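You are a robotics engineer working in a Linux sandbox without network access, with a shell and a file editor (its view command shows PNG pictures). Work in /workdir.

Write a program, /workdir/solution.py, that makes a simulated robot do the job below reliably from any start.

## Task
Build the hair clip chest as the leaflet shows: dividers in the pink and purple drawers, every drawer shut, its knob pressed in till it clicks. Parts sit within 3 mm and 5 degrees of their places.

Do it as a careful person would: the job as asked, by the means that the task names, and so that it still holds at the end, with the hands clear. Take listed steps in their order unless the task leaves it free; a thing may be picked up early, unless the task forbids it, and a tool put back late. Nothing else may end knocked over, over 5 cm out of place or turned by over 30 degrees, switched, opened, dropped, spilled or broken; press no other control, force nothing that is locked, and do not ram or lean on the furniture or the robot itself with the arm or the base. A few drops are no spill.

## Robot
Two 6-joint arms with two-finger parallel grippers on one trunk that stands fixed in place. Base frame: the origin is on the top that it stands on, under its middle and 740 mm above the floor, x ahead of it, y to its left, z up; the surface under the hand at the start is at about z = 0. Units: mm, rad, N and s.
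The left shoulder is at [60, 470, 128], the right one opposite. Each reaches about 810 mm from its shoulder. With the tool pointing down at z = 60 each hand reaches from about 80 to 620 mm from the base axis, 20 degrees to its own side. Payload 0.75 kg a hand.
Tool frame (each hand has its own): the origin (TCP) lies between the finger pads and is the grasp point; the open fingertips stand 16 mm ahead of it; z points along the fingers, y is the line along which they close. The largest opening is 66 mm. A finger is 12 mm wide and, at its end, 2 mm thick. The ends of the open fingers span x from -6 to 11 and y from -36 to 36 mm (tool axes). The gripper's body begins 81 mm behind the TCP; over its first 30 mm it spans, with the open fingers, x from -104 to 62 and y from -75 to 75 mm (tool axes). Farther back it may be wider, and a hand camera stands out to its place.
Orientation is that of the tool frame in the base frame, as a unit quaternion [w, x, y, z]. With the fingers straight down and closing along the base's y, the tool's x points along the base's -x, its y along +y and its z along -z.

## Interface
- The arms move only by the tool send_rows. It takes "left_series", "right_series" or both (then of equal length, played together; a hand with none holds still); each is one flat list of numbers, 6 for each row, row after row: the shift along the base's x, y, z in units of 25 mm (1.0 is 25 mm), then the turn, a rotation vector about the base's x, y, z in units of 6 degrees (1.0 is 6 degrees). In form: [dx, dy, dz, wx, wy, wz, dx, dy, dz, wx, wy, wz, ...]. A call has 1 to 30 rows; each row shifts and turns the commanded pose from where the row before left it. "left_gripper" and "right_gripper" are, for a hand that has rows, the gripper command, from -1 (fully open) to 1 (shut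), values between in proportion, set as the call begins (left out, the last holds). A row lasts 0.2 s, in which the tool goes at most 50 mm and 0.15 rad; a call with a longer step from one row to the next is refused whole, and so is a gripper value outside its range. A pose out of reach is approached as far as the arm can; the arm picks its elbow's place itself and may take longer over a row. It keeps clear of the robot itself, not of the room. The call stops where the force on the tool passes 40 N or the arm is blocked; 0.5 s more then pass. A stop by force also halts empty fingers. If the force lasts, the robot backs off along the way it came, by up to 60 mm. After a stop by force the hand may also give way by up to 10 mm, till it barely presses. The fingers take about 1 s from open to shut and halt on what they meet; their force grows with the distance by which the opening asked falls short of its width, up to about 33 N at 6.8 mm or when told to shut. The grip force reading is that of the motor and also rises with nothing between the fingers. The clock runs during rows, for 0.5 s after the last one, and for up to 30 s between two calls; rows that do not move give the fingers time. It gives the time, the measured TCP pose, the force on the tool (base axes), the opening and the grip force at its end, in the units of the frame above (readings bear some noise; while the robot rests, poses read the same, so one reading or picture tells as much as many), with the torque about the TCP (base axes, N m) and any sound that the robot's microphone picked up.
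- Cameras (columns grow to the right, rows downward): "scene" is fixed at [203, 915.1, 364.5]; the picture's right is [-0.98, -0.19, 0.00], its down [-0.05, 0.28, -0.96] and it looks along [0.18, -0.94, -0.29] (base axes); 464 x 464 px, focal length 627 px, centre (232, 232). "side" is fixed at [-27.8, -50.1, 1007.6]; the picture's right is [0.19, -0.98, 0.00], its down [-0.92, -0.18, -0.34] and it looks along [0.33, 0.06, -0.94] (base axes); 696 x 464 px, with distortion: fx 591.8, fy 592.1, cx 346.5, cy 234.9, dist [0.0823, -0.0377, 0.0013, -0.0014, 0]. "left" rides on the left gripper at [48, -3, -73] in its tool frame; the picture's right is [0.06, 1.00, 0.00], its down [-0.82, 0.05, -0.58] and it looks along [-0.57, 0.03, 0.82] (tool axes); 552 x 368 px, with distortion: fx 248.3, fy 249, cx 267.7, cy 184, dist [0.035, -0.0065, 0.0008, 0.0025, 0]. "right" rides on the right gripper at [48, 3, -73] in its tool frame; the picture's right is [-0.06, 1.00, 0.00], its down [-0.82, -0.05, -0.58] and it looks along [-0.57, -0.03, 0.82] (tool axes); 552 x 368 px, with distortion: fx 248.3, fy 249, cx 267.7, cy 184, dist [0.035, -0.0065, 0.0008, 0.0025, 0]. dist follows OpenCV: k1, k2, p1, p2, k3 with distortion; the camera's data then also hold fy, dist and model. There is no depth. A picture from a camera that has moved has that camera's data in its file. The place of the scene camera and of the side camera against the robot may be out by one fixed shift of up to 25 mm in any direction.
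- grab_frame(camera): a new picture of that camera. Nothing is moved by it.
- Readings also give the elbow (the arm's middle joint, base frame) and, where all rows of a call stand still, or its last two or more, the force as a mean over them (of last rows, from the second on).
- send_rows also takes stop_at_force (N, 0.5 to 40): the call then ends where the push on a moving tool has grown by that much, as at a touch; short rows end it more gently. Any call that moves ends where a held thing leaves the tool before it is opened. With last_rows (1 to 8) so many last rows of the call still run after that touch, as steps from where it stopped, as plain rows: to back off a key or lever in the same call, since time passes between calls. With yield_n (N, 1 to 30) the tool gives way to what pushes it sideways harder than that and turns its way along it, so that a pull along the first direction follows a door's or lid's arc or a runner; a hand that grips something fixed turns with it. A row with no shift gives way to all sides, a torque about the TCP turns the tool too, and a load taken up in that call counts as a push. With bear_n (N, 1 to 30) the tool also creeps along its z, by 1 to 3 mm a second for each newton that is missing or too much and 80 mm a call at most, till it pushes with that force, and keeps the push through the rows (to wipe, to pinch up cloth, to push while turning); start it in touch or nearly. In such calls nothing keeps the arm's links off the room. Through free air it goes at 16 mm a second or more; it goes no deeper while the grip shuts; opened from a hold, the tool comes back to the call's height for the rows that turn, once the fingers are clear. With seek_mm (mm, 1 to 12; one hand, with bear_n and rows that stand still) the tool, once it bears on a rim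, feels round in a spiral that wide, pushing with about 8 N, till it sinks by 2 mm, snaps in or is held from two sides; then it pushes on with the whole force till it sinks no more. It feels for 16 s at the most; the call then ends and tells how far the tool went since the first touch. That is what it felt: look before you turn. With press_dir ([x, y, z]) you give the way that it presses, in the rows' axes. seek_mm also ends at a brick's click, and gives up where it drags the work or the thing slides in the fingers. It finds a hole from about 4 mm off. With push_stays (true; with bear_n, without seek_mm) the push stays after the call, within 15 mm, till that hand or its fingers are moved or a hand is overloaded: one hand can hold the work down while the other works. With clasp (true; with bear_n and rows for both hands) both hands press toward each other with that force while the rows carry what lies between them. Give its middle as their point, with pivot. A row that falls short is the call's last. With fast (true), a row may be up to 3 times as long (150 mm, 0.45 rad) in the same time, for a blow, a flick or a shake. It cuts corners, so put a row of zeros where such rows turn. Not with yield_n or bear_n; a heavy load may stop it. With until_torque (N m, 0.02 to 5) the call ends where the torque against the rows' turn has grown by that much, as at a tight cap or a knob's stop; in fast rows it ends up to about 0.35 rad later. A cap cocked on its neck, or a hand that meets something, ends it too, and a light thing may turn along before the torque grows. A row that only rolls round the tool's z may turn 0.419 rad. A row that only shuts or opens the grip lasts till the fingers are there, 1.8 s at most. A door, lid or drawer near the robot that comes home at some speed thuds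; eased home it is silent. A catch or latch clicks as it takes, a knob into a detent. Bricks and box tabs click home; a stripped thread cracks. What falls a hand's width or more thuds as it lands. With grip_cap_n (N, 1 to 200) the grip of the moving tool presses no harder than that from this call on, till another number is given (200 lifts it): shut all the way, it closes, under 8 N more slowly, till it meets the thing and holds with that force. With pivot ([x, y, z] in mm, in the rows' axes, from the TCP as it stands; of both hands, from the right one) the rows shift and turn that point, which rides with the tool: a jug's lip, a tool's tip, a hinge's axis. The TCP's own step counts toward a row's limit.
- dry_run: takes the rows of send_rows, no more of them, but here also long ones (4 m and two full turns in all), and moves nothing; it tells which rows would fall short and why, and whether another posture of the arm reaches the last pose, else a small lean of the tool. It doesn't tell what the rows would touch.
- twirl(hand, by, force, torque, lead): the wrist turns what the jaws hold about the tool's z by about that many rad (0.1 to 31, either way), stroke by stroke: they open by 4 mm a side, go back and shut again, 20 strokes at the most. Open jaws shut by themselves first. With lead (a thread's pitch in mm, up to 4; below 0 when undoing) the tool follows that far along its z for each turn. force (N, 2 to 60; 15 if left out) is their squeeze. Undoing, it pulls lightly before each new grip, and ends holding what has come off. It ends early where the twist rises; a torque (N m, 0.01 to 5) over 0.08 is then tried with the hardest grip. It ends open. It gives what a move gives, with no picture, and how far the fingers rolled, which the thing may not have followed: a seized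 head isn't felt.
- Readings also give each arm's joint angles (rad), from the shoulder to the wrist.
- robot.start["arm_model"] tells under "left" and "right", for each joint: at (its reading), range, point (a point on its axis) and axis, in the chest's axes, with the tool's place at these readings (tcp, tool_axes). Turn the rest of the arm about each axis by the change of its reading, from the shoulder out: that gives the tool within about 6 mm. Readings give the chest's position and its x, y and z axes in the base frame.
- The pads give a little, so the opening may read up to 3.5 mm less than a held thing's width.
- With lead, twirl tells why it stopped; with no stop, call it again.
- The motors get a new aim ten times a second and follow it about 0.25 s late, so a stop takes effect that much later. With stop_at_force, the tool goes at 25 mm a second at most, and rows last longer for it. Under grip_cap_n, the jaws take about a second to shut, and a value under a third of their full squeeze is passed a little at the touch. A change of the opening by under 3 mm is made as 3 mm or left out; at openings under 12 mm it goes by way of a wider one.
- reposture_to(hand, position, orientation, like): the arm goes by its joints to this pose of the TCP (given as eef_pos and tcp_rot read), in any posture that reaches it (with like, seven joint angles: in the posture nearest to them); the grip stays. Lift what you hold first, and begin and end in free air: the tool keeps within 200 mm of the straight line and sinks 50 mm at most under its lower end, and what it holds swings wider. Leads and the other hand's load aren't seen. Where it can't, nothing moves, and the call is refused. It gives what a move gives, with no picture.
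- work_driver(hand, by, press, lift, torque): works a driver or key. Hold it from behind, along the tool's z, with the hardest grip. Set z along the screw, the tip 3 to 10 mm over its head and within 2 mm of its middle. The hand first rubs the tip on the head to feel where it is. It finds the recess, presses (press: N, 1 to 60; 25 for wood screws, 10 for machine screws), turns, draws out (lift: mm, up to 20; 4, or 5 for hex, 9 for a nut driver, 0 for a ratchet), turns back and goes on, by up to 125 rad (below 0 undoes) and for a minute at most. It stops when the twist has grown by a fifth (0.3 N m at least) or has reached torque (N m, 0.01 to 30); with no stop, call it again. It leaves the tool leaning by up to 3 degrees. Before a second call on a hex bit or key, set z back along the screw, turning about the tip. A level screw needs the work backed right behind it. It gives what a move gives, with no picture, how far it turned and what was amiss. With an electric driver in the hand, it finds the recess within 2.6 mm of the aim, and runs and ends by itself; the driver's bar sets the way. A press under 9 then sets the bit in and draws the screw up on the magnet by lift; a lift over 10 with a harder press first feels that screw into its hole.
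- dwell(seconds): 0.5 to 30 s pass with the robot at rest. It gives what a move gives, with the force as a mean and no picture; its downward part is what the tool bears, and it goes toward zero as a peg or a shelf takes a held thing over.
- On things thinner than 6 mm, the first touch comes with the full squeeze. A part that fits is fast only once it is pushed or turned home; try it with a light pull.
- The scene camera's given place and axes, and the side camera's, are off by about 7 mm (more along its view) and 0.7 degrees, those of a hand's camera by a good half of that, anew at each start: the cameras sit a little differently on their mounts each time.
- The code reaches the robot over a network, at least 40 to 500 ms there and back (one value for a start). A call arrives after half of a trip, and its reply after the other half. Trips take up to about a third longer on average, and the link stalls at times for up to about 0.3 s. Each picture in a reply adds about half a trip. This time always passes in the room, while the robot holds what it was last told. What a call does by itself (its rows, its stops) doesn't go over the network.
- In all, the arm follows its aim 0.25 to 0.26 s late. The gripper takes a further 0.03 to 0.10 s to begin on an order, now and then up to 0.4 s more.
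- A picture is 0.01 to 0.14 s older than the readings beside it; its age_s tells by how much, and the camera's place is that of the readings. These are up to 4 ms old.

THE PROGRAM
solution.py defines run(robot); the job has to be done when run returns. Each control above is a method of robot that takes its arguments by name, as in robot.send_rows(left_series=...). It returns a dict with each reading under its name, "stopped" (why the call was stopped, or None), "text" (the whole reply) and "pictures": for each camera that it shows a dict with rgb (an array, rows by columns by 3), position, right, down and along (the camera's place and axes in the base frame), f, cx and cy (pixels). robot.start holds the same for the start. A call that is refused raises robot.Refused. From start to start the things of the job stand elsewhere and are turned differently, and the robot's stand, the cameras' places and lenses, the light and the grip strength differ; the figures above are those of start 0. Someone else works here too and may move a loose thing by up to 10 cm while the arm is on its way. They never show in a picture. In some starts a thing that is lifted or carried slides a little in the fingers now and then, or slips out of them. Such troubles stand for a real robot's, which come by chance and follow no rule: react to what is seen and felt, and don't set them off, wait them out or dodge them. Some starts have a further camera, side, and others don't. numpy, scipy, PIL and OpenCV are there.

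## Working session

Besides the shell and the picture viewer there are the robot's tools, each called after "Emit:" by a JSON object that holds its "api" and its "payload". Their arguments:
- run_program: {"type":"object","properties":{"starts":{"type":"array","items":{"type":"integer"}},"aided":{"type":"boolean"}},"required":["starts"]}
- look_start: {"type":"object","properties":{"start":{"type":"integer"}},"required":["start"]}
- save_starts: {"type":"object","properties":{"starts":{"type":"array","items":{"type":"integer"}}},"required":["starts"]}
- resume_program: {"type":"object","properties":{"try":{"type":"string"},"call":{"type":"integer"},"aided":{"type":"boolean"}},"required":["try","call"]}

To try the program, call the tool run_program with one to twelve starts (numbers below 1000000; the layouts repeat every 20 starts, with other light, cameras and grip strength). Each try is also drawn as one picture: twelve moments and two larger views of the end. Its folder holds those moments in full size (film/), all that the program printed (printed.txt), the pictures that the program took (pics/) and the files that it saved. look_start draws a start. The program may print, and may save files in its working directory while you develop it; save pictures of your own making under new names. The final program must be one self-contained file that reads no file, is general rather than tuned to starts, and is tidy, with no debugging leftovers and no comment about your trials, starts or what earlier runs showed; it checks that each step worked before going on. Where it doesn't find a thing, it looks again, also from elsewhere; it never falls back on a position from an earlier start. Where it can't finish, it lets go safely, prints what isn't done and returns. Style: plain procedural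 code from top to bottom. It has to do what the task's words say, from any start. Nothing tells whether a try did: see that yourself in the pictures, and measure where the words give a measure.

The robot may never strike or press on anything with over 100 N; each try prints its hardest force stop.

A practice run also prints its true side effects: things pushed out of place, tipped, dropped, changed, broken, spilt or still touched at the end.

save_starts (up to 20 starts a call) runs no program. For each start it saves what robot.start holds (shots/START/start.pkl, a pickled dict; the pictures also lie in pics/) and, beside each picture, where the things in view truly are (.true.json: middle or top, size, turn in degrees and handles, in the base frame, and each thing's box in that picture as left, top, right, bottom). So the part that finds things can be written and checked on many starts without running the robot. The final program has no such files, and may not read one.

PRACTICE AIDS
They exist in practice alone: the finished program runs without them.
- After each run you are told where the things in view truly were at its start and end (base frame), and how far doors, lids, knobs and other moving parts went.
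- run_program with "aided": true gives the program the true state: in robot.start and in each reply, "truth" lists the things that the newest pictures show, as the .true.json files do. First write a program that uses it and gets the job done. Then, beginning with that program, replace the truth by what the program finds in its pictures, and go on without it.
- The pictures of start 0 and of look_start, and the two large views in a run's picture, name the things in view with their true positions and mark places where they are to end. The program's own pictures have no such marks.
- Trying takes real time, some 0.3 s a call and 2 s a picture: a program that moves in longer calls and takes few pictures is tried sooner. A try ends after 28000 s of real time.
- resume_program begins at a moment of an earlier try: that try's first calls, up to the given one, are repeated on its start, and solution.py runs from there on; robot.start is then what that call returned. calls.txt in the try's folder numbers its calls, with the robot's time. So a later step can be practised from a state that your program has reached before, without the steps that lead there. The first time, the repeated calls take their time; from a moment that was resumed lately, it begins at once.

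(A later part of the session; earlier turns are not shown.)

View /workdir/v/a.jpg

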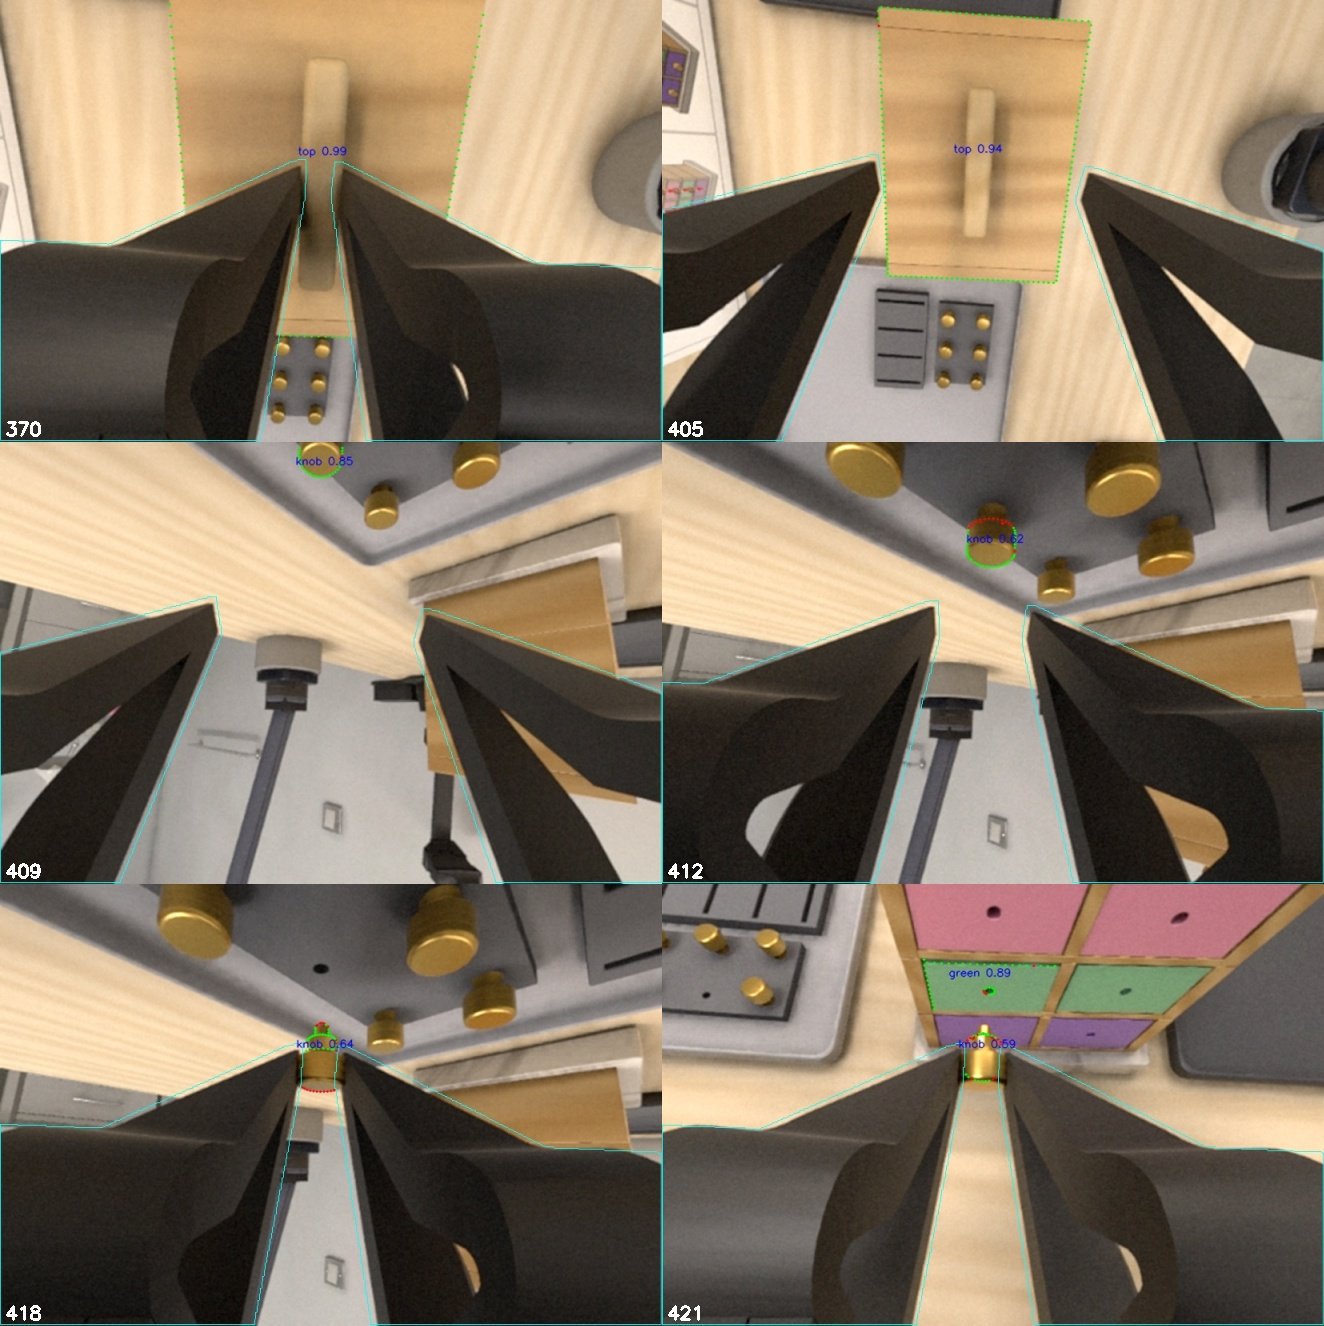

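```bash
cd /workdir && ls && wc -l src/*.py dev/*.py && cat src/a_geo.py src/b_arm.py
```

```text
__pycache__
all_truth.txt
dev
pics
runs
shots
solution.py
src
start0
v
    83 src/a_geo.py
   266 src/b_arm.py
    91 src/c_model.py
   244 src/d_vis.py
   242 src/e_filter.py
   102 src/f_hands.py
   167 src/g_steps.py
     8 dev/an2.py
    15 dev/an3.py
    15 dev/an4.py
    26 dev/an5.py
    12 dev/an_move.py
    18 dev/brief.py
    45 dev/bund.py
    15 dev/cal1.py
    50 dev/cal2.py
    12 dev/col1.py
    73 dev/dbg.py
    25 dev/fing1.py
    60 dev/fing2.py
    12 dev/fing3.py
    20 dev/fit1.py
    54 dev/fit2.py
    31 dev/fr1.py
    15 dev/fr2.py
    16 dev/fr3.py
    26 dev/fr4.py
    16 dev/fr5.py
    27 dev/fr6.py
    19 dev/k1.py
     6 dev/lib.py
    19 dev/plot.py
    36 dev/rect1.py
    16 dev/rib.py
     6 dev/show.py
     7 dev/t.py
    27 dev/t_move.py
    31 dev/t_move2.py
    25 dev/tv1.py
   135 dev/v0.py
    27 dev/x1.py
    32 dev/x2.py
     7 dev/zoom.py
  2179 total
"""Builds the hair clip chest in the order of its leaflet.

Every part has a model of its edges. The hand cameras fit these models, and one Kalman filter
keeps the parts' poses together with the errors of the arms' joints and the cameras' mounts.
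Units are mm, rad and N unless a name says degrees; poses are 4 x 4 matrices.
"""
import cv2
import numpy as np
from scipy.spatial.transform import Rotation

X, Y, Z = np.eye(3)
DOWN = np.diag([-1.0, 1.0, -1.0, 1.0])
PAD = np.array([3.0, 0.0, 12.0])


class Trouble(Exception):
    """A step did not work out."""


# ---------------------------------------------------------------- geometry

def pose(position=(0, 0, 0), turn=(0, 0, 0)):
    T = np.eye(4)
    T[:3, :3] = cv2.Rodrigues(np.array(turn, float))[0]
    T[:3, 3] = position
    return T


def shift(x=0.0, y=0.0, z=0.0):
    return pose((x, y, z))


def spin(axis, degrees):
    return pose(turn=axis * np.radians(degrees))


def inverse(T):
    out = np.eye(4)
    out[:3, :3] = T[:3, :3].T
    out[:3, 3] = -T[:3, :3].T @ T[:3, 3]
    return out


def carry(T, points):
    return np.asarray(points, float) @ T[:3, :3].T + T[:3, 3]


def turn_of(T):
    return Rotation.from_matrix(T[:3, :3]).as_rotvec()


def nudge(T, step):
    """T after a small shift and turn in its own axes."""
    return T @ pose(step[:3], step[3:])


def step_to(A, B):
    """The shift and turn, in A's axes, that take A to B."""
    D = inverse(A) @ B
    return np.r_[D[:3, 3], turn_of(D)]


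def adjoint(T):
    A = np.zeros((6, 6))
    A[:3, :3] = A[3:, 3:] = T[:3, :3]
    A[:3, 3:] = np.cross(T[:3, 3], T[:3, :3].T).T
    return A


def heading(T):
    return np.degrees(np.arctan2(T[1, 0], T[0, 0]))


def wrap(degrees):
    return (degrees + 180) % 360 - 180


def unit(v):
    return v / (np.linalg.norm(v, axis=-1, keepdims=True) + 1e-12)


def norm(v):
    return float(np.linalg.norm(v))


# ---------------------------------------------------------------- arms

JOINTS = [0, 1, 3, 4, 5, 6]
STIFFNESS = np.array([43.0, 65.0, 110.0, 20.0, 30.0, 10.0])
LOCAL_ERROR = 0.0013
arms = {}


def chain(hand, q):
    """The tool's pose, and the joints' axes and places, at the joint angles q."""
    arm = arms[hand]
    T = shift(z=arm["trunk"])
    axes, places = np.zeros((6, 3)), np.zeros((6, 3))
    for j in range(6):
        axes[j] = T[:3, :3] @ arm["axes"][j]
        places[j] = carry(T, arm["places"][j])
        joint = pose(turn=arm["axes"][j] * (q[j] - arm["home"][j]))
        joint[:3, 3] = arm["places"][j] - joint[:3, :3] @ arm["places"][j]
        T = T @ joint
    return T @ arm["tool"], axes, places


def jacobian(hand, q):
    """The tool's pose, and how the joints shift and turn it in its own axes."""
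    T, axes, places = chain(hand, q)
    return T, np.r_[(np.cross(axes, T[:3, 3] - places) @ T[:3, :3]).T, (axes @ T[:3, :3]).T]


def weight_torque(hand, q):
    """Roughly what the arm's own weight puts on each joint, in N m."""
    T, axes, p = chain(hand, q)
    masses = [(1, 0.79, (p[1] + 2 * p[2]) / 3), (2, 0.32, (p[2] + p[3]) / 2), (3, 0.41, (p[3] + p[4]) / 2),
              (4, 0.12, (p[4] + p[5]) / 2), (5, 0.7, carry(T, (-10, 0, -110)))]
    torque = np.zeros(6)
    for link, mass, middle in masses:
        torque[:link + 1] += mass * 0.00981 * (np.cross(middle - p, -Z) * axes).sum(1)[:link + 1]
    return torque


def local_share(hand, q):
    """How much of the joint error found at the last look still holds at q."""
    return 0.93 * np.exp(-norm(q - arms[hand]["looked"]) / 0.6)


def joint_error(hand, q):
    arm = arms[hand]
    return arm["offset"] + arm["flex"] * weight_torque(hand, q) + arm["local"] * local_share(hand, q)


def true_joints(hand):
    return arms[hand]["q"] + joint_error(hand, arms[hand]["q"])


def tool(hand):
    """Where the tool truly is, as far as the filter knows."""
    return chain(hand, true_joints(hand))[0]


def solve(hand, goal, q=None):
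    """Joint angles that put the tool at goal (near q if given), or None."""
    if q is None:
        reach = carry(goal, (0, 0, -200)) - arms[hand]["places"][0]
        sign = arms[hand]["axes"][0][2]
        q = np.array([np.arctan2(reach[1], reach[0]) * sign, 0.1, 1.5, 0.0, 1.4, 0.0])
        across = inverse(chain(hand, q)[0]) @ goal
        roll = np.arctan2(across[1, 0] - across[0, 1], across[0, 0] + across[1, 1])
        q[5] = roll * jacobian(hand, q)[1][5, 5]
    q = q.copy()
    for _ in range(40):
        T, J = jacobian(hand, q)
        step = np.linalg.lstsq(J, step_to(T, goal), rcond=1e-7)[0]
        q += step / max(1.0, np.abs(step).max() / 0.3)
        if np.abs(step).max() < 1e-5:
            q[5] = (q[5] + np.pi) % (2 * np.pi) - np.pi
            return q if norm(step_to(T, goal)) < 0.1 else None
    return None


def read_pose(reply, hand):
    w, x, y, z = reply[hand + "_tcp_rot"]
    return pose(reply[hand + "_eef_pos"], Rotation.from_quat([x, y, z, w]).as_rotvec())


def take_readings(reply):
    """Joins the coarse joint readings and the finer pose reading of each arm."""
    for hand, arm in arms.items():
        q = np.array(reply[hand + "_joint angles"])[JOINTS]
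        T, J = jacobian(hand, q)
        weight = 1 / np.array([0.13] * 3 + [0.0008] * 3)
        A = np.r_[J * weight[:, None], np.eye(6) / 0.0006]
        b = np.r_[step_to(T, read_pose(reply, hand)) * weight, np.zeros(6)]
        arm["q"] = q + np.linalg.lstsq(A, b, rcond=None)[0]
        arm["width"] = reply[hand + "_width"]
        if reply["stopped"]:
            arm["command"] = chain(hand, arm["q"])[0]


def set_up_arms(start):
    for hand in ("left", "right"):
        model = start["arm_model"][hand]
        tip = pose(model["tcp"], turn_of(np.array(model["tool_axes"]).T))
        arms[hand] = dict(axes=unit(np.array(model["axis"])[JOINTS]), places=np.array(model["point"])[JOINTS],
                          home=np.array(model["at"])[JOINTS], limits=np.array(model["range"])[JOINTS],
                          tool=tip, trunk=round(start["chest position"][2]), offset=np.zeros(6), flex=np.zeros(6),
                          local=np.zeros(6), looked=np.zeros(6), trim=np.zeros(6))
    take_readings(start)


def friction(hand, q):
    """The middle and the half width of the lead that the command needs to move each joint."""
    load = weight_torque(hand, q)[1]
    middle = np.array([0, -0.002 - 0.003 * load, -0.0055, 0, -0.001, 0]) + arms[hand]["trim"]
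    return middle, np.array([0.0025, 0.0085 + 0.0015 * abs(load), 0.0075, 0.0025, 0.004, 0.0025])


def send(robot, hand, commands, **options):
    """Sends joint commands as rows of tool steps. Returns the last reply."""
    arm = arms[hand]
    rows, last = [], arm["command"]
    for q in commands:
        T = chain(hand, q)[0]
        row = np.r_[(T[:3, 3] - last[:3, 3]) / 25, np.degrees(turn_of(T @ inverse(last))) / 6]
        pieces = int(max(norm(row[:3]) / 1.9, norm(row[3:]) / 1.35)) + 1
        rows += [row / pieces] * pieces
        last = T
    arm["command"] = last
    for first in range(0, len(rows), 30):
        series = [float(v) for v in np.ravel(rows[first:first + 30])]
        reply = robot.send_rows(**{hand + "_series": series}, **options)
        take_readings(reply)
        if reply["stopped"]:
            break
    return reply


def drive(robot, hand, path, origin=None):
    """Follows a path of joint readings, leading each joint by its friction, and relaxes at the end.

    In free air, what is missed at the end trims the next command. A path from a given origin may touch things.
    """
    arm = arms[hand]
    commands, last = [], arm["q"] if origin is None else origin
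    for q in path:
        middle, half = friction(hand, q)
        sense = np.sign(q - last) * (np.abs(q - last) > 2e-4)
        last = np.where(sense != 0, q, last)
        commands.append(q + middle + sense * half)
    reply = send(robot, hand, commands + [commands[-1]] * 2 + [path[-1] + middle])
    if origin is None and not reply["stopped"]:
        arm["trim"] += 0.6 * np.clip(path[-1] - arm["q"], -0.01, 0.01) * (sense != 0)
    return reply


def inch(robot, hand, miss):
    """Makes up a small miss (tool axes) with waist, elbow and wrist. The command only shifts, which it does exactly."""
    arm = arms[hand]
    q, J = arm["q"], jacobian(hand, arm["q"])[1]
    moved, idle = [0, 2, 4], [1, 3, 5]
    step = np.zeros(6)
    step[moved] = np.linalg.solve(J[:3, moved].T @ J[:3, moved] + 900 * np.eye(3), J[:3, moved].T @ miss)
    sense = np.sign(step) * (np.abs(step) * np.linalg.norm(J[:3], axis=0) > 0.15)
    middle, half = friction(hand, q)
    now = solve(hand, arm["command"], q)
    commands = []
    for lead in (sense * half, sense * half, 0):
        change = q + step + middle + lead - now
        change[idle] = -np.linalg.solve(J[3:, idle].T @ J[3:, idle] + 0.01 * np.eye(3), J[3:, idle].T @ J[3:, moved] @ change[moved])
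        commands.append(now + change)
    send(robot, hand, commands)
    arm["trim"] += 0.8 * np.clip(q + step - arm["q"], -0.006, 0.006) * (sense != 0)


def readings_for(hand, q):
    """What the joints read when they truly stand at q."""
    return q - joint_error(hand, q - arms[hand]["offset"])


def line(hand, q, goals, pace):
    """True joint angles along straight lines from q through the goals, at most pace mm apart."""
    path = []
    for goal in goals:
        T = chain(hand, q)[0]
        turn = step_to(T, goal)[3:]
        count = int(max(norm(goal[:3, 3] - T[:3, 3]), norm(turn) * 250) / pace) + 1
        for f in np.arange(1, count + 1) / count:
            between = T @ pose(turn=turn * f)
            between[:3, 3] += (goal[:3, 3] - T[:3, 3]) * f
            q = solve(hand, between, q)
            if q is None:
                raise Trouble("a pose on the way is out of reach")
            path.append(q)
    return path


def move(robot, hand, *goals, pace=20.0):
    return drive(robot, hand, [readings_for(hand, q) for q in line(hand, true_joints(hand), goals, pace)])


def press(robot, hand, *goals, pace=2.0):
    """Aims at the goals in turn, from the first on. The soft joints give about 1 mm for each N."""
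    q = solve(hand, goals[0], true_joints(hand))
    if q is None:
        raise Trouble("a pose is out of reach")
    return drive(robot, hand, [readings_for(hand, p) for p in line(hand, q, goals[1:], pace)], readings_for(hand, q))


def travel(robot, hand, goal, height):
    """Rises to the height, crosses by the joints so that the wrist turns the way it can, and comes down to the goal."""
    here = tool(hand)
    up, over = (shift(z=max(0.0, height - T[2, 3])) @ T for T in (here, goal))
    path, end = line(hand, true_joints(hand), [up], 15.0), solve(hand, over)
    if end is None:
        raise Trouble("a pose is out of reach")
    q = path[-1]
    count = int(max(np.abs(end - q).max() / 0.11, norm(over[:3, 3] - up[:3, 3]) / 28)) + 2
    for f in (1 - np.cos(np.linspace(0, np.pi, count + 1)[1:])) / 4 + np.linspace(0, 0.5, count + 1)[1:]:
        between = q + (end - q) * f
        T = chain(hand, between)[0]
        raised = solve(hand, shift(z=max(0.0, min(up[2, 3], over[2, 3]) - T[2, 3])) @ T, between)
        path.append(between if raised is None else raised)
    return drive(robot, hand, [readings_for(hand, p) for p in path + line(hand, end, [goal], 15.0)])


def strain(hand, *poses):
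    """How near the poses bring the arm to its limits: 0 when at ease, infinite when out of reach."""
    total, limits = 0.0, arms[hand]["limits"]
    for T in poses:
        q = solve(hand, T)
        if q is None:
            return np.inf
        reading, elbow = readings_for(hand, q), chain(hand, q)[2][2]
        room = np.r_[reading - limits[:, 0], limits[:, 1] - reading, reading[2] - 0.45, reading[4] - 0.1, (elbow[1] + 505) / 100]
        if room.min() < 0.08:
            return np.inf
        total += (np.maximum(0, 1 - room / 0.45) ** 2).sum()
    return total


def settle(robot, hand, goal, within=0.5, point=(0, 0, 0)):
    """Brings a point of the tool to where the goal has it."""
    for _ in range(5):
        miss = carry(inverse(tool(hand)) @ goal, point) - point
        if norm(miss) < within:
            break
        if norm(miss) > 2.5 or norm(step_to(tool(hand), goal)[3:]) > 0.012:
            move(robot, hand, goal)
        else:
            inch(robot, hand, miss)


def set_grip(robot, hand, width, **options):
    """Asks for an opening in mm, 0 for the full squeeze, and waits for the fingers."""
    rows = 1 + int(abs(arms[hand]["width"] - width) / 16)
    reply = robot.send_rows(**{hand + "_series": [0.0] * 6 * rows, hand + "_gripper": 1 - width / 33}, **options)
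    take_readings(reply)
    return reply


def take_command(robot, hand, T):
    """Sends the arm to a pose given outright, so that its command is known from then on."""
    x, y, z, w = Rotation.from_matrix(T[:3, :3]).as_quat()
    like = np.insert(arms[hand]["q"], 2, 0.0)
    take_readings(robot.reposture_to(hand=hand, position=T[:3, 3].tolist(), orientation=[w, x, y, z], like=like.tolist()))
    arms[hand]["command"] = T
```

```bash
cd /workdir && cat src/c_model.py src/d_vis.py
```

```text
# ---------------------------------------------------------------- the parts' shapes
# A part's origin is the middle of its foot; x runs along its width and its front faces -y.

PLINTH, FLOOR, STOREY = 18.0, 4.3, 39.2
DRAWERS = ("purple", "green", "pink")
DRAWER_HEIGHT, HOLE_HEIGHT, SLOT_Y = 34.0, 17.0, 3.15


def tier_boxes(z):
    top = z + STOREY
    return [(-68, 68, -50, 50, z, z + FLOOR), (-68, -60, -50, 50, z, top), (60, 68, -50, 50, z, top),
            (-68, 68, 44.8, 50, z, top), (-3, 3, -50, 50, z, top)]


DRAWER_BOXES = [(-28, 28, -47, 47, 0, 3), (-28, -25, -47, 47, 0, DRAWER_HEIGHT), (25, 28, -47, 47, 0, DRAWER_HEIGHT),
                (-28, 28, 44, 47, 0, DRAWER_HEIGHT), (-28, 28, -47, -41, 0, DRAWER_HEIGHT)]
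KNOB_PROFILE = [(0, 0), (0, 1.2), (1, 2.1), (6, 2.1), (6, 4.5), (8, 3.5), (10.5, 3.5), (12.3, 7.5), (19, 7.5), (20, 6.5), (20, 0)]
BOXES = dict(base=tier_boxes(PLINTH) + [(-78, 78, -59, 59, 0, PLINTH)], tier=tier_boxes(0),
             top=[(-68, 68, -50, 50, 0, 10), (-33, 33, -6, 6, 26, 36)], divider=[(-24.5, 24.5, -1.5, 1.5, 0, 28)],
             purple=DRAWER_BOXES, green=DRAWER_BOXES, pink=DRAWER_BOXES, rack=[(-40, 40, -40, 40, -5, 7)],
             knob=[(-a, a, -b, b, 12, 19) for a, b in ((7.1, 2.4), (5.3, 5.3), (2.4, 7.1))]
             + [(-3.1, 3.1, -3.1, 3.1, 6, 6.5), (-2.5, 2.5, -2.5, 2.5, 6, 20), (-1, 1, -1, 1, 0, 6)])
COLOUR = dict(base="wood", tier="wood", top="wood", divider="white", purple="purple", green="green", pink="pink",
              knob="brass", rack=None)
shapes = {}


def inside(boxes, points):
    return ((points[:, None] > boxes[:, 0::2]) & (points[:, None] < boxes[:, 1::2])).all(2).any(1)


def hidden(boxes, eye, points):
    """Which points a box hides from the eye."""
    d = points - eye + 1e-9
    low, high = (boxes[:, 0::2] + 0.15 - eye) / d[:, None], (boxes[:, 1::2] - 0.15 - eye) / d[:, None]
    enter, leave = np.minimum(low, high).max(2), np.maximum(low, high).min(2)
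    return ((enter < leave) & (enter < 1) & (leave > 0)).any(1)


def box_edges(boxes, spacing):
    """Samples of the outer edges: point, the normals of the two faces, the length that each stands for."""
    rows = []
    for box in boxes:
        for a in range(3):
            b, c = (a + 1) % 3, (a + 2) % 3
            length = box[2 * a + 1] - box[2 * a]
            count = max(1, int(round(length / spacing)))
            for i, j in ((0, 0), (0, 1), (1, 0), (1, 1)):
                for k in range(count):
                    point = np.zeros(3)
                    point[[a, b, c]] = box[2 * a] + (k + 0.5) * length / count, box[2 * b + i], box[2 * c + j]
                    rows.append(np.r_[point, np.eye(3)[b] * (2 * i - 1), np.eye(3)[c] * (2 * j - 1), length / count])
    E = np.array(rows)
    p, m, n = E[:, :3], 0.2 * E[:, 3:6], 0.2 * E[:, 6:9]
    return np.unique(E[~(inside(boxes, p + m - n) | inside(boxes, p - m + n) | inside(boxes, p + m + n))].round(4), axis=0)


def round_edges(profile):
    """The like for a turned part: its rims, and the lines between narrow facets along it."""
    rows = []
    profile = np.array(profile, float)
    runs = unit(np.diff(profile, axis=0))
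    for angle in np.arange(36) * 10.0:
        here, before, after = (spin(Z, angle + d)[:3, :3] for d in (0, -5, 5))
        normals = [np.array([dz, 0, -dr]) for dz, dr in runs]
        for k, ((z0, r0), (z1, r1)) in enumerate(zip(profile[:-1], profile[1:])):
            if k and runs[k - 1, 0] * runs[k, 1] < runs[k - 1, 1] * runs[k, 0] and (r0 > 4 or angle % 30 == 0):
                rows.append(np.r_[here @ (r0, 0, z0), here @ normals[k - 1], here @ normals[k], r0 / (5.7 if r0 > 4 else 1.9)])
            for f in (np.arange(int(z1 - z0)) + 0.5) / max(int(z1 - z0), 1):
                rows.append(np.r_[here @ (r0 + f * (r1 - r0), 0, z0 + f * (z1 - z0)), before @ normals[k], after @ normals[k], 1])
    return np.array(rows)


def shape(kind):
    """A kind's boxes, edge samples (with a number for the line that each lies on) and bounds."""
    if kind not in shapes:
        boxes = np.array(BOXES[kind], float)
        E = round_edges(KNOB_PROFILE) if kind == "knob" else box_edges(boxes, 1.5 if kind == "divider" else 3.0)
        if kind == "base":
            E = E[(np.abs(E[:, 0]) < 69) | (np.abs(E[:, 1]) < 50.5)]
        if kind == "top":
            E = E[E[:, 2] < 11]
        if kind in DRAWERS:
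            ring = [np.array([np.cos(a), 0, np.sin(a)]) for a in np.arange(12) * np.pi / 6]
            E = np.r_[E, [np.r_[2.6 * r + (0, -47, HOLE_HEIGHT), -Y, -r, 1.5] for r in ring]]
        lines = np.c_[E[:, 3:9].round(), (E[:, :3] * E[:, 3:6]).sum(1).round(), (E[:, :3] * E[:, 6:9]).sum(1).round()]
        E = np.c_[E, np.unique(lines + 0.0, axis=0, return_inverse=True)[1].ravel()]
        shapes[kind] = dict(boxes=boxes, edges=E, low=boxes[:, 0::2].min(0), high=boxes[:, 1::2].max(0))
    return shapes[kind]


# ---------------------------------------------------------------- pictures

# The finger's outline in tool axes, with y counted outward from the middle of its pad.
FINGER_LINES = np.array([[(13.35, 14.8, -13.9), (7.57, 2.83, 14.3)], [(8.48, 0.14, 16.0), (-2.0, -0.16, 15.4)],
                         [(-2.9, 0.11, 14.6), (-21.26, 5.19, -36.1)]])
FINGER_HULLS = [[(8.5, 0, 16), (7.6, 2.8, 16), (-2.4, 0, 16), (19.7, 28, -45), (-30, 7.5, -60), (-30, 40, -60)],
                [(25.2, 5, -45), (25.2, 70, -45), (-30, 7.5, -60), (-30, 70, -60)]]
TABLE_CHROMA = np.array([0.32, 0.03])
LINE_ERROR = 0.1


def project(view, points):
    """Pixels of points given in the camera's axes."""
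    z = np.maximum(points[..., 2], 1.0)
    x, y = points[..., 0] / z, points[..., 1] / z
    k1, k2, p1, p2, k3 = view["dist"]
    r = np.minimum(x * x + y * y, 3.0)
    g = 1 + r * (k1 + r * (k2 + r * k3))
    return np.stack([view["f"] * (x * g + 2 * p1 * x * y + p2 * (r + 2 * x * x)) + view["cx"] - 0.5,
                     view["fy"] * (y * g + p1 * (r + 2 * y * y) + 2 * p2 * x * y) + view["cy"] - 0.5], -1)


def rays(view, pixels):
    K = np.array([[view["f"], 0, view["cx"] - 0.5], [0, view["fy"], view["cy"] - 0.5], [0, 0, 1]])
    flat = cv2.undistortPoints(np.array(pixels, float).reshape(-1, 1, 2), K, np.array(view["dist"], float)).reshape(-1, 2)
    return np.c_[flat, np.ones(len(flat))]


def pixel_jacobian(view, T, points):
    """Pixels of a part's points, and how they move with small steps of the part."""
    pixels = project(view, carry(T, points))
    steps = np.diag([1e-2] * 3 + [1e-4] * 3)
    return pixels, np.stack([(project(view, carry(nudge(T, s), points)) - pixels) / s.sum() for s in steps], -1)


def sample(image, pixels, how=cv2.INTER_LINEAR):
    grid = pixels.reshape(len(pixels), -1, 2).astype(np.float32)
    return cv2.remap(image, grid, None, how, borderMode=cv2.BORDER_REPLICATE).reshape(pixels.shape[:-1] + image.shape[2:])


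def blur(image, sigma):
    return cv2.GaussianBlur(image.astype(np.float32), (0, 0), sigma)


def chroma(rgb):
    L = np.log(blur(rgb, 1.0) + 6)
    return np.dstack([L[..., 0] - L[..., 2], L[..., 1] - (L[..., 0] + L[..., 2]) / 2])


def balance_colours(hand, view):
    """Takes the table, the commonest bright and mildly warm colour, as the camera's reference."""
    c, light = chroma(view["rgb"]), blur(view["rgb"].mean(2), 1.0)
    table = (light > 0.6 * np.percentile(light, 90)) & (np.abs(c - TABLE_CHROMA) < (0.18, 0.1)).all(2)
    arms[hand]["cast"] = np.median(c[table], axis=0) - TABLE_CHROMA
    arms[hand]["light"] = float(np.median(light[table]))


def colour_mask(view, colour):
    """How much each pixel looks like the colour, from 0 to 1."""
    if colour not in view:
        u, v = np.moveaxis(view["chroma"], 2, 0)
        light = blur(view["rgb"].mean(2), 0.7) / arms[view["hand"]]["light"]
        margins = dict(wood=[(u - 0.5) / 0.12, (v + 0.08) / 0.05, (0.2 * u + 0.05 - v) / 0.05],
                       brass=[(u - 0.62) / 0.12, (v - 0.2 * u + 0.02) / 0.03],
                       purple=[(-0.16 - v) / 0.08, (0.06 - u) / 0.1], pink=[(-0.13 - v) / 0.08, (u - 0.12) / 0.1],
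                       green=[(v - 0.16) / 0.08, (0.25 - u) / 0.1],
                       white=[(0.2 - np.abs(u - 0.03)) / 0.06, (0.1 - np.abs(v)) / 0.05, (light - 0.66) / 0.12])[colour]
        view[colour] = (np.clip(0.5 + np.min(margins, axis=0), 0, 1) * view["free"]).astype(np.float32)
    return view[colour]


def finger_points(points, width):
    """Points of one finger's outline for both fingers, in tool axes."""
    one = np.array(points, float) + (0, width / 2, 0)
    return one * (1, -1, 1), one


def make_view(hand, picture):
    arm = arms[hand]
    view = dict(picture, hand=hand, fy=picture.get("fy", picture["f"]), dist=picture.get("dist", [0.0] * 5))
    view["smooth"] = blur(view["rgb"], 0.7) * (110 / arm["light"])
    view["chroma"] = chroma(view["rgb"]) - arm["cast"]
    covered = np.zeros(view["rgb"].shape[:2], np.uint8)
    for hull in FINGER_HULLS:
        for points in finger_points(hull, arm["width"]):
            pixels = project(view, carry(inverse(arm["mount"]), points))
            cv2.fillConvexPoly(covered, cv2.convexHull(pixels.round().astype(np.int32)), 1)
    view["free"] = cv2.dilate(covered, np.ones((7, 7), np.uint8)) == 0
    return view


def in_view(view, points):
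    """Which points (camera's axes) show in the picture, clear of the fingers."""
    pixels = project(view, points)
    height, width = view["free"].shape
    good = (points[..., 2] > 15) & (pixels > 3).all(-1) & (pixels < (width - 4, height - 4)).all(-1)
    at = np.where(good[..., None], pixels, 0).astype(int)
    return good & view["free"][at[..., 1], at[..., 0]]


def edge_offsets(image, pixels, normals, reach):
    """Along each normal: the offsets tried, where the change peaks (finely), and the change there."""
    offsets = np.arange(-reach - 1, reach + 1.01, 0.5)
    line = pixels[:, None] + normals[:, None] * offsets[:, None]
    side = normals[:, None, ::-1] * (1, -1)
    profile = sum(sample(image, line + side * s, cv2.INTER_CUBIC) for s in (-1.2, 0, 1.2)) / 3
    change = np.linalg.norm(profile[:, 2:] - profile[:, :-2], axis=2)
    before, here, after = change[:, :-2], change[:, 1:-1], change[:, 2:]
    peaks = (here >= after) & (here > before)
    fine = offsets[2:-2] + 0.25 * peaks * (before - after) / np.minimum(before - 2 * here + after, -1e-6)
    return fine, here * peaks


def find_mount(hand, picture, reply):
    """Where the camera sits on the hand, from the outline of the open fingers. Returns its covariance."""
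    arm = arms[hand]
    axes = np.array([picture["right"], picture["down"], picture["along"]]).T
    nominal = inverse(read_pose(reply, hand)) @ pose(picture["position"], turn_of(axes))
    arm["mount"] = nominal
    view = make_view(hand, picture)
    along = np.concatenate([[a + (b - a) * f for f in np.linspace(*span)]
                            for (a, b), span in zip(FINGER_LINES, ((0.03, 0.97, 20), (0.2, 0.8, 6), (0.03, 0.97, 20)))])
    ahead = along + 0.3 * np.repeat(unit(FINGER_LINES[:, 1] - FINGER_LINES[:, 0]), (20, 6, 20), axis=0)
    points, further = np.vstack(finger_points(along, arm["width"])), np.vstack(finger_points(ahead, arm["width"]))
    seen = carry(inverse(nominal), points)
    tangents = unit(project(view, carry(inverse(nominal), further)) - project(view, seen))
    outward = tangents[:, ::-1] * (-1, 1) * np.sign(points[:, 1:2])
    light = np.log(blur(view["rgb"].max(2), 2.0) + 30)
    grid = np.stack(np.meshgrid(np.arange(-9, 10), np.arange(-9, 10), np.arange(-18, 19, 1.5)), -1).reshape(-1, 3)
    pixels = project(view, seen - grid[:, None])
    contrast = np.minimum(sample(light, pixels + 3 * outward) - sample(light, pixels - 3 * outward), 0.5).mean(1)
    mount = nudge(nominal, np.r_[grid[contrast.argmax()], 0, 0, 0])
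    prior = np.diag(1 / np.array([5, 5, 7, 0.006, 0.006, 0.006]) ** 2)
    for reach in (5, 4, 3, 2, 2, 2):
        pixels, J = pixel_jacobian(view, np.eye(4), carry(inverse(mount), points))
        fine, change = edge_offsets(view["smooth"], pixels, outward, reach)
        dark = 1 / (sample(light, pixels[:, None] + outward[:, None] * (fine[..., None] - 2.5)) - 2.5) ** 4
        best = (change * dark).argmax(1)[:, None]
        miss, strength = np.take_along_axis(fine, best, 1)[:, 0], np.take_along_axis(change, best, 1)[:, 0]
        A = -np.einsum("ni,nij->nj", outward, J)
        weight = np.minimum(strength / 20, 1) / (1 + (miss / (0.25 * reach)) ** 2)
        information = A.T @ (A * weight[:, None]) + prior
        mount = nudge(mount, np.linalg.solve(information, A.T @ (weight * miss) + prior @ step_to(mount, nominal)))
    arm["mount"] = mount
    return np.linalg.inv(information) + np.diag([0.3, 0.3, 0.6, 0.001, 0.001, 0.001]) ** 2


# ---------------------------------------------------------------- fitting a part to a picture

def outline(view, kind, T, blockers):
    """The edge samples that show of a part at T in the camera's axes; blockers are other parts there."""
    eye = inverse(T)[:3, 3]
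    E = shape(kind)["edges"]
    facing = np.stack([(unit(eye - E[:, :3]) * E[:, k:k + 3]).sum(1) for k in (3, 6)], 1)
    keep = facing.prod(1) < 0 if kind == "knob" else facing.max(1) > 0.05
    keep &= in_view(view, carry(T, E[:, :3]))
    keep[keep] = ~hidden(shape(kind)["boxes"], eye, E[keep, :3])
    for other, place in blockers:
        into = inverse(place) @ T
        boxes, p, m, n = shape(other)["boxes"], E[keep, :3], E[keep, 3:6], E[keep, 6:9]
        touching = inside(boxes, carry(into, p + 1.6 * m - n)) | inside(boxes, carry(into, p + 1.6 * n - m))
        keep[keep] = ~(hidden(boxes, inverse(place)[:3, 3], carry(into, p)) | touching & (COLOUR[other] == COLOUR[kind]))
    E, facing = E[keep], facing[keep]
    pixels, J = pixel_jacobian(view, T, E[:, :3])
    tangents = project(view, carry(T, E[:, :3] + 0.1 * unit(np.cross(E[:, 3:6], E[:, 6:9])))) - pixels
    normals = unit(tangents[:, ::-1] * (-1, 1))
    onto_face = np.where((facing[:, 0] > facing[:, 1])[:, None], -E[:, 6:9], -E[:, 3:6])
    normals *= np.where((np.einsum("nij,nj->ni", J[..., :3], onto_face) * normals).sum(1) > 0, -1, 1)[:, None]
    return dict(points=E[:, :3], pixels=pixels, normals=normals, J=J, rim=facing.min(1) < 0, line=E[:, 10].astype(int),
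                size=np.minimum(np.linalg.norm(tangents, axis=1) * 10 * E[:, 9] / 6, 1),
                tinted=(E[:, 2] > PLINTH + 0.1) | (kind != "base"))


def edge_maps(view, sigma):
    """For each of eight directions, how near each pixel is to an edge across that direction."""
    if "edges" not in view:
        gx, gy = cv2.Sobel(view["smooth"], -1, 1, 0) / 8, cv2.Sobel(view["smooth"], -1, 0, 1) / 8
        xx, xy, yy = (gx * gx).sum(2), (gx * gy).sum(2), (gy * gy).sum(2)
        across = [np.sqrt(np.abs(xx * c * c + 2 * xy * c * s + yy * s * s))
                  for c, s in ((np.cos(a), np.sin(a)) for a in np.arange(8) * np.pi / 8)]
        view["edges"] = [np.where(view["free"], np.clip((across[k] - 1.3 * across[(k + 4) % 8] - 0.6) / 4, 0, 1), 0.15)
                         for k in range(8)]
    if ("edges", sigma) not in view:
        view["edges", sigma] = np.vstack([blur(image, sigma) for image in view["edges"]])
    return view["edges", sigma]


def search(view, kind, T, spread, blockers):
    """Narrows a wide guess (T, with covariance spread) down by rounds of random tries."""
    rng = np.random.default_rng(0)
    height, width = view["free"].shape
    tint = np.where(view["free"], colour_mask(view, COLOUR[kind]), 0.5)
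    for _ in range(9):
        edge = outline(view, kind, T, blockers)
        if len(edge["points"]) < 12:
            break
        pick = rng.permutation(len(edge["points"]))[:140]
        pixels, normals, J, rim, tinted = (edge[key][pick] for key in ("pixels", "normals", "J", "rim", "tinted"))
        scatter = np.sqrt(np.einsum("nij,jk,nik->", J, spread, J) / len(J) / 2)
        if scatter < 0.8:
            break
        sigma = 1.0 if scatter < 3 else 2.0 if scatter < 8 else 4.0
        tries = rng.standard_normal((1500, 6)) @ np.linalg.cholesky(spread).T
        at = np.clip(pixels + np.einsum("nij,kj->kni", J, tries), 0, (width - 1, height - 1))
        layer = np.round(np.arctan2(normals[:, 1], normals[:, 0]) / np.pi * 8) % 8 * height
        score = sample(edge_maps(view, sigma), at + np.c_[0 * layer, layer]).mean(1) * (1 + sigma / 2)
        soft = blur(tint, sigma)
        score += (sample(soft, at - normals * sigma) * tinted).mean(1)
        score -= (sample(soft, at + normals * (1 + 1.5 * sigma)) * rim * tinted).mean(1) * 0.7
        best = tries[np.argsort(-score)[:25]]
        T, spread = nudge(T, best[:8].mean(0)), np.cov(best.T) + 0.1 * spread
    return T


def refine(view, kind, T, guess, spread, blockers):
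    """Draws the part's edges onto those of the picture. Returns the fit, or None if too little shows."""
    tint, prior = colour_mask(view, COLOUR[kind]), np.linalg.inv(spread)
    for reach in (3, 2.5, 2, 1.5, 1.5):
        edge = outline(view, kind, T, blockers)
        pixels, normals = edge["pixels"], edge["normals"]
        if len(pixels) < 12:
            return None
        fine, change = edge_offsets(view["smooth"], pixels, normals, reach)
        coloured = sample(tint, pixels[:, None] + normals[:, None] * (fine[..., None] - 1.5))
        coloured = np.where(edge["tinted"][:, None] & (kind != "divider"), np.minimum(1.0, 0.1 + 2 * coloured), 1.0)
        merit = np.clip(change / 8 - 0.2, 0, 1) * coloured
        best = (merit * np.exp(-0.5 * (fine / (0.7 * reach)) ** 2)).argmax(1)[:, None]
        miss, merit = np.take_along_axis(fine, best, 1)[:, 0], np.take_along_axis(merit, best, 1)[:, 0]
        A, step = np.einsum("ni,nij->nj", normals, edge["J"]), np.zeros(6)
        for _ in range(4):
            weight = merit * edge["size"] / (1 + ((miss - A @ step) / (0.25 * reach)) ** 2) / 0.35 ** 2
            step = np.linalg.solve(A.T @ (A * weight[:, None]) + prior, A.T @ (weight * miss) + prior @ step_to(T, guess))
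        T, miss = nudge(T, step), miss - A @ step
    matched = np.minimum(4 * merit, 1) * np.exp(-0.5 * (miss / 0.6) ** 2) * edge["size"]
    weight /= 1 + np.bincount(edge["line"], weight)[edge["line"]] * (A[:, :3] ** 2).sum(1) * LINE_ERROR ** 2
    U, strength, V = np.linalg.svd(A * np.sqrt(weight)[:, None], full_matrices=False)
    return dict(kind=kind, pose=T, rows=strength[:, None] * V, miss=U.T @ (np.sqrt(weight) * miss), support=matched.sum(),
                quality=matched.sum() / edge["size"].sum(), pixels=pixels, matched=matched / edge["size"])


def fit_part(view, kind, guess, spread, blockers):
    return refine(view, kind, search(view, kind, guess, spread, blockers), guess, spread, blockers)
```

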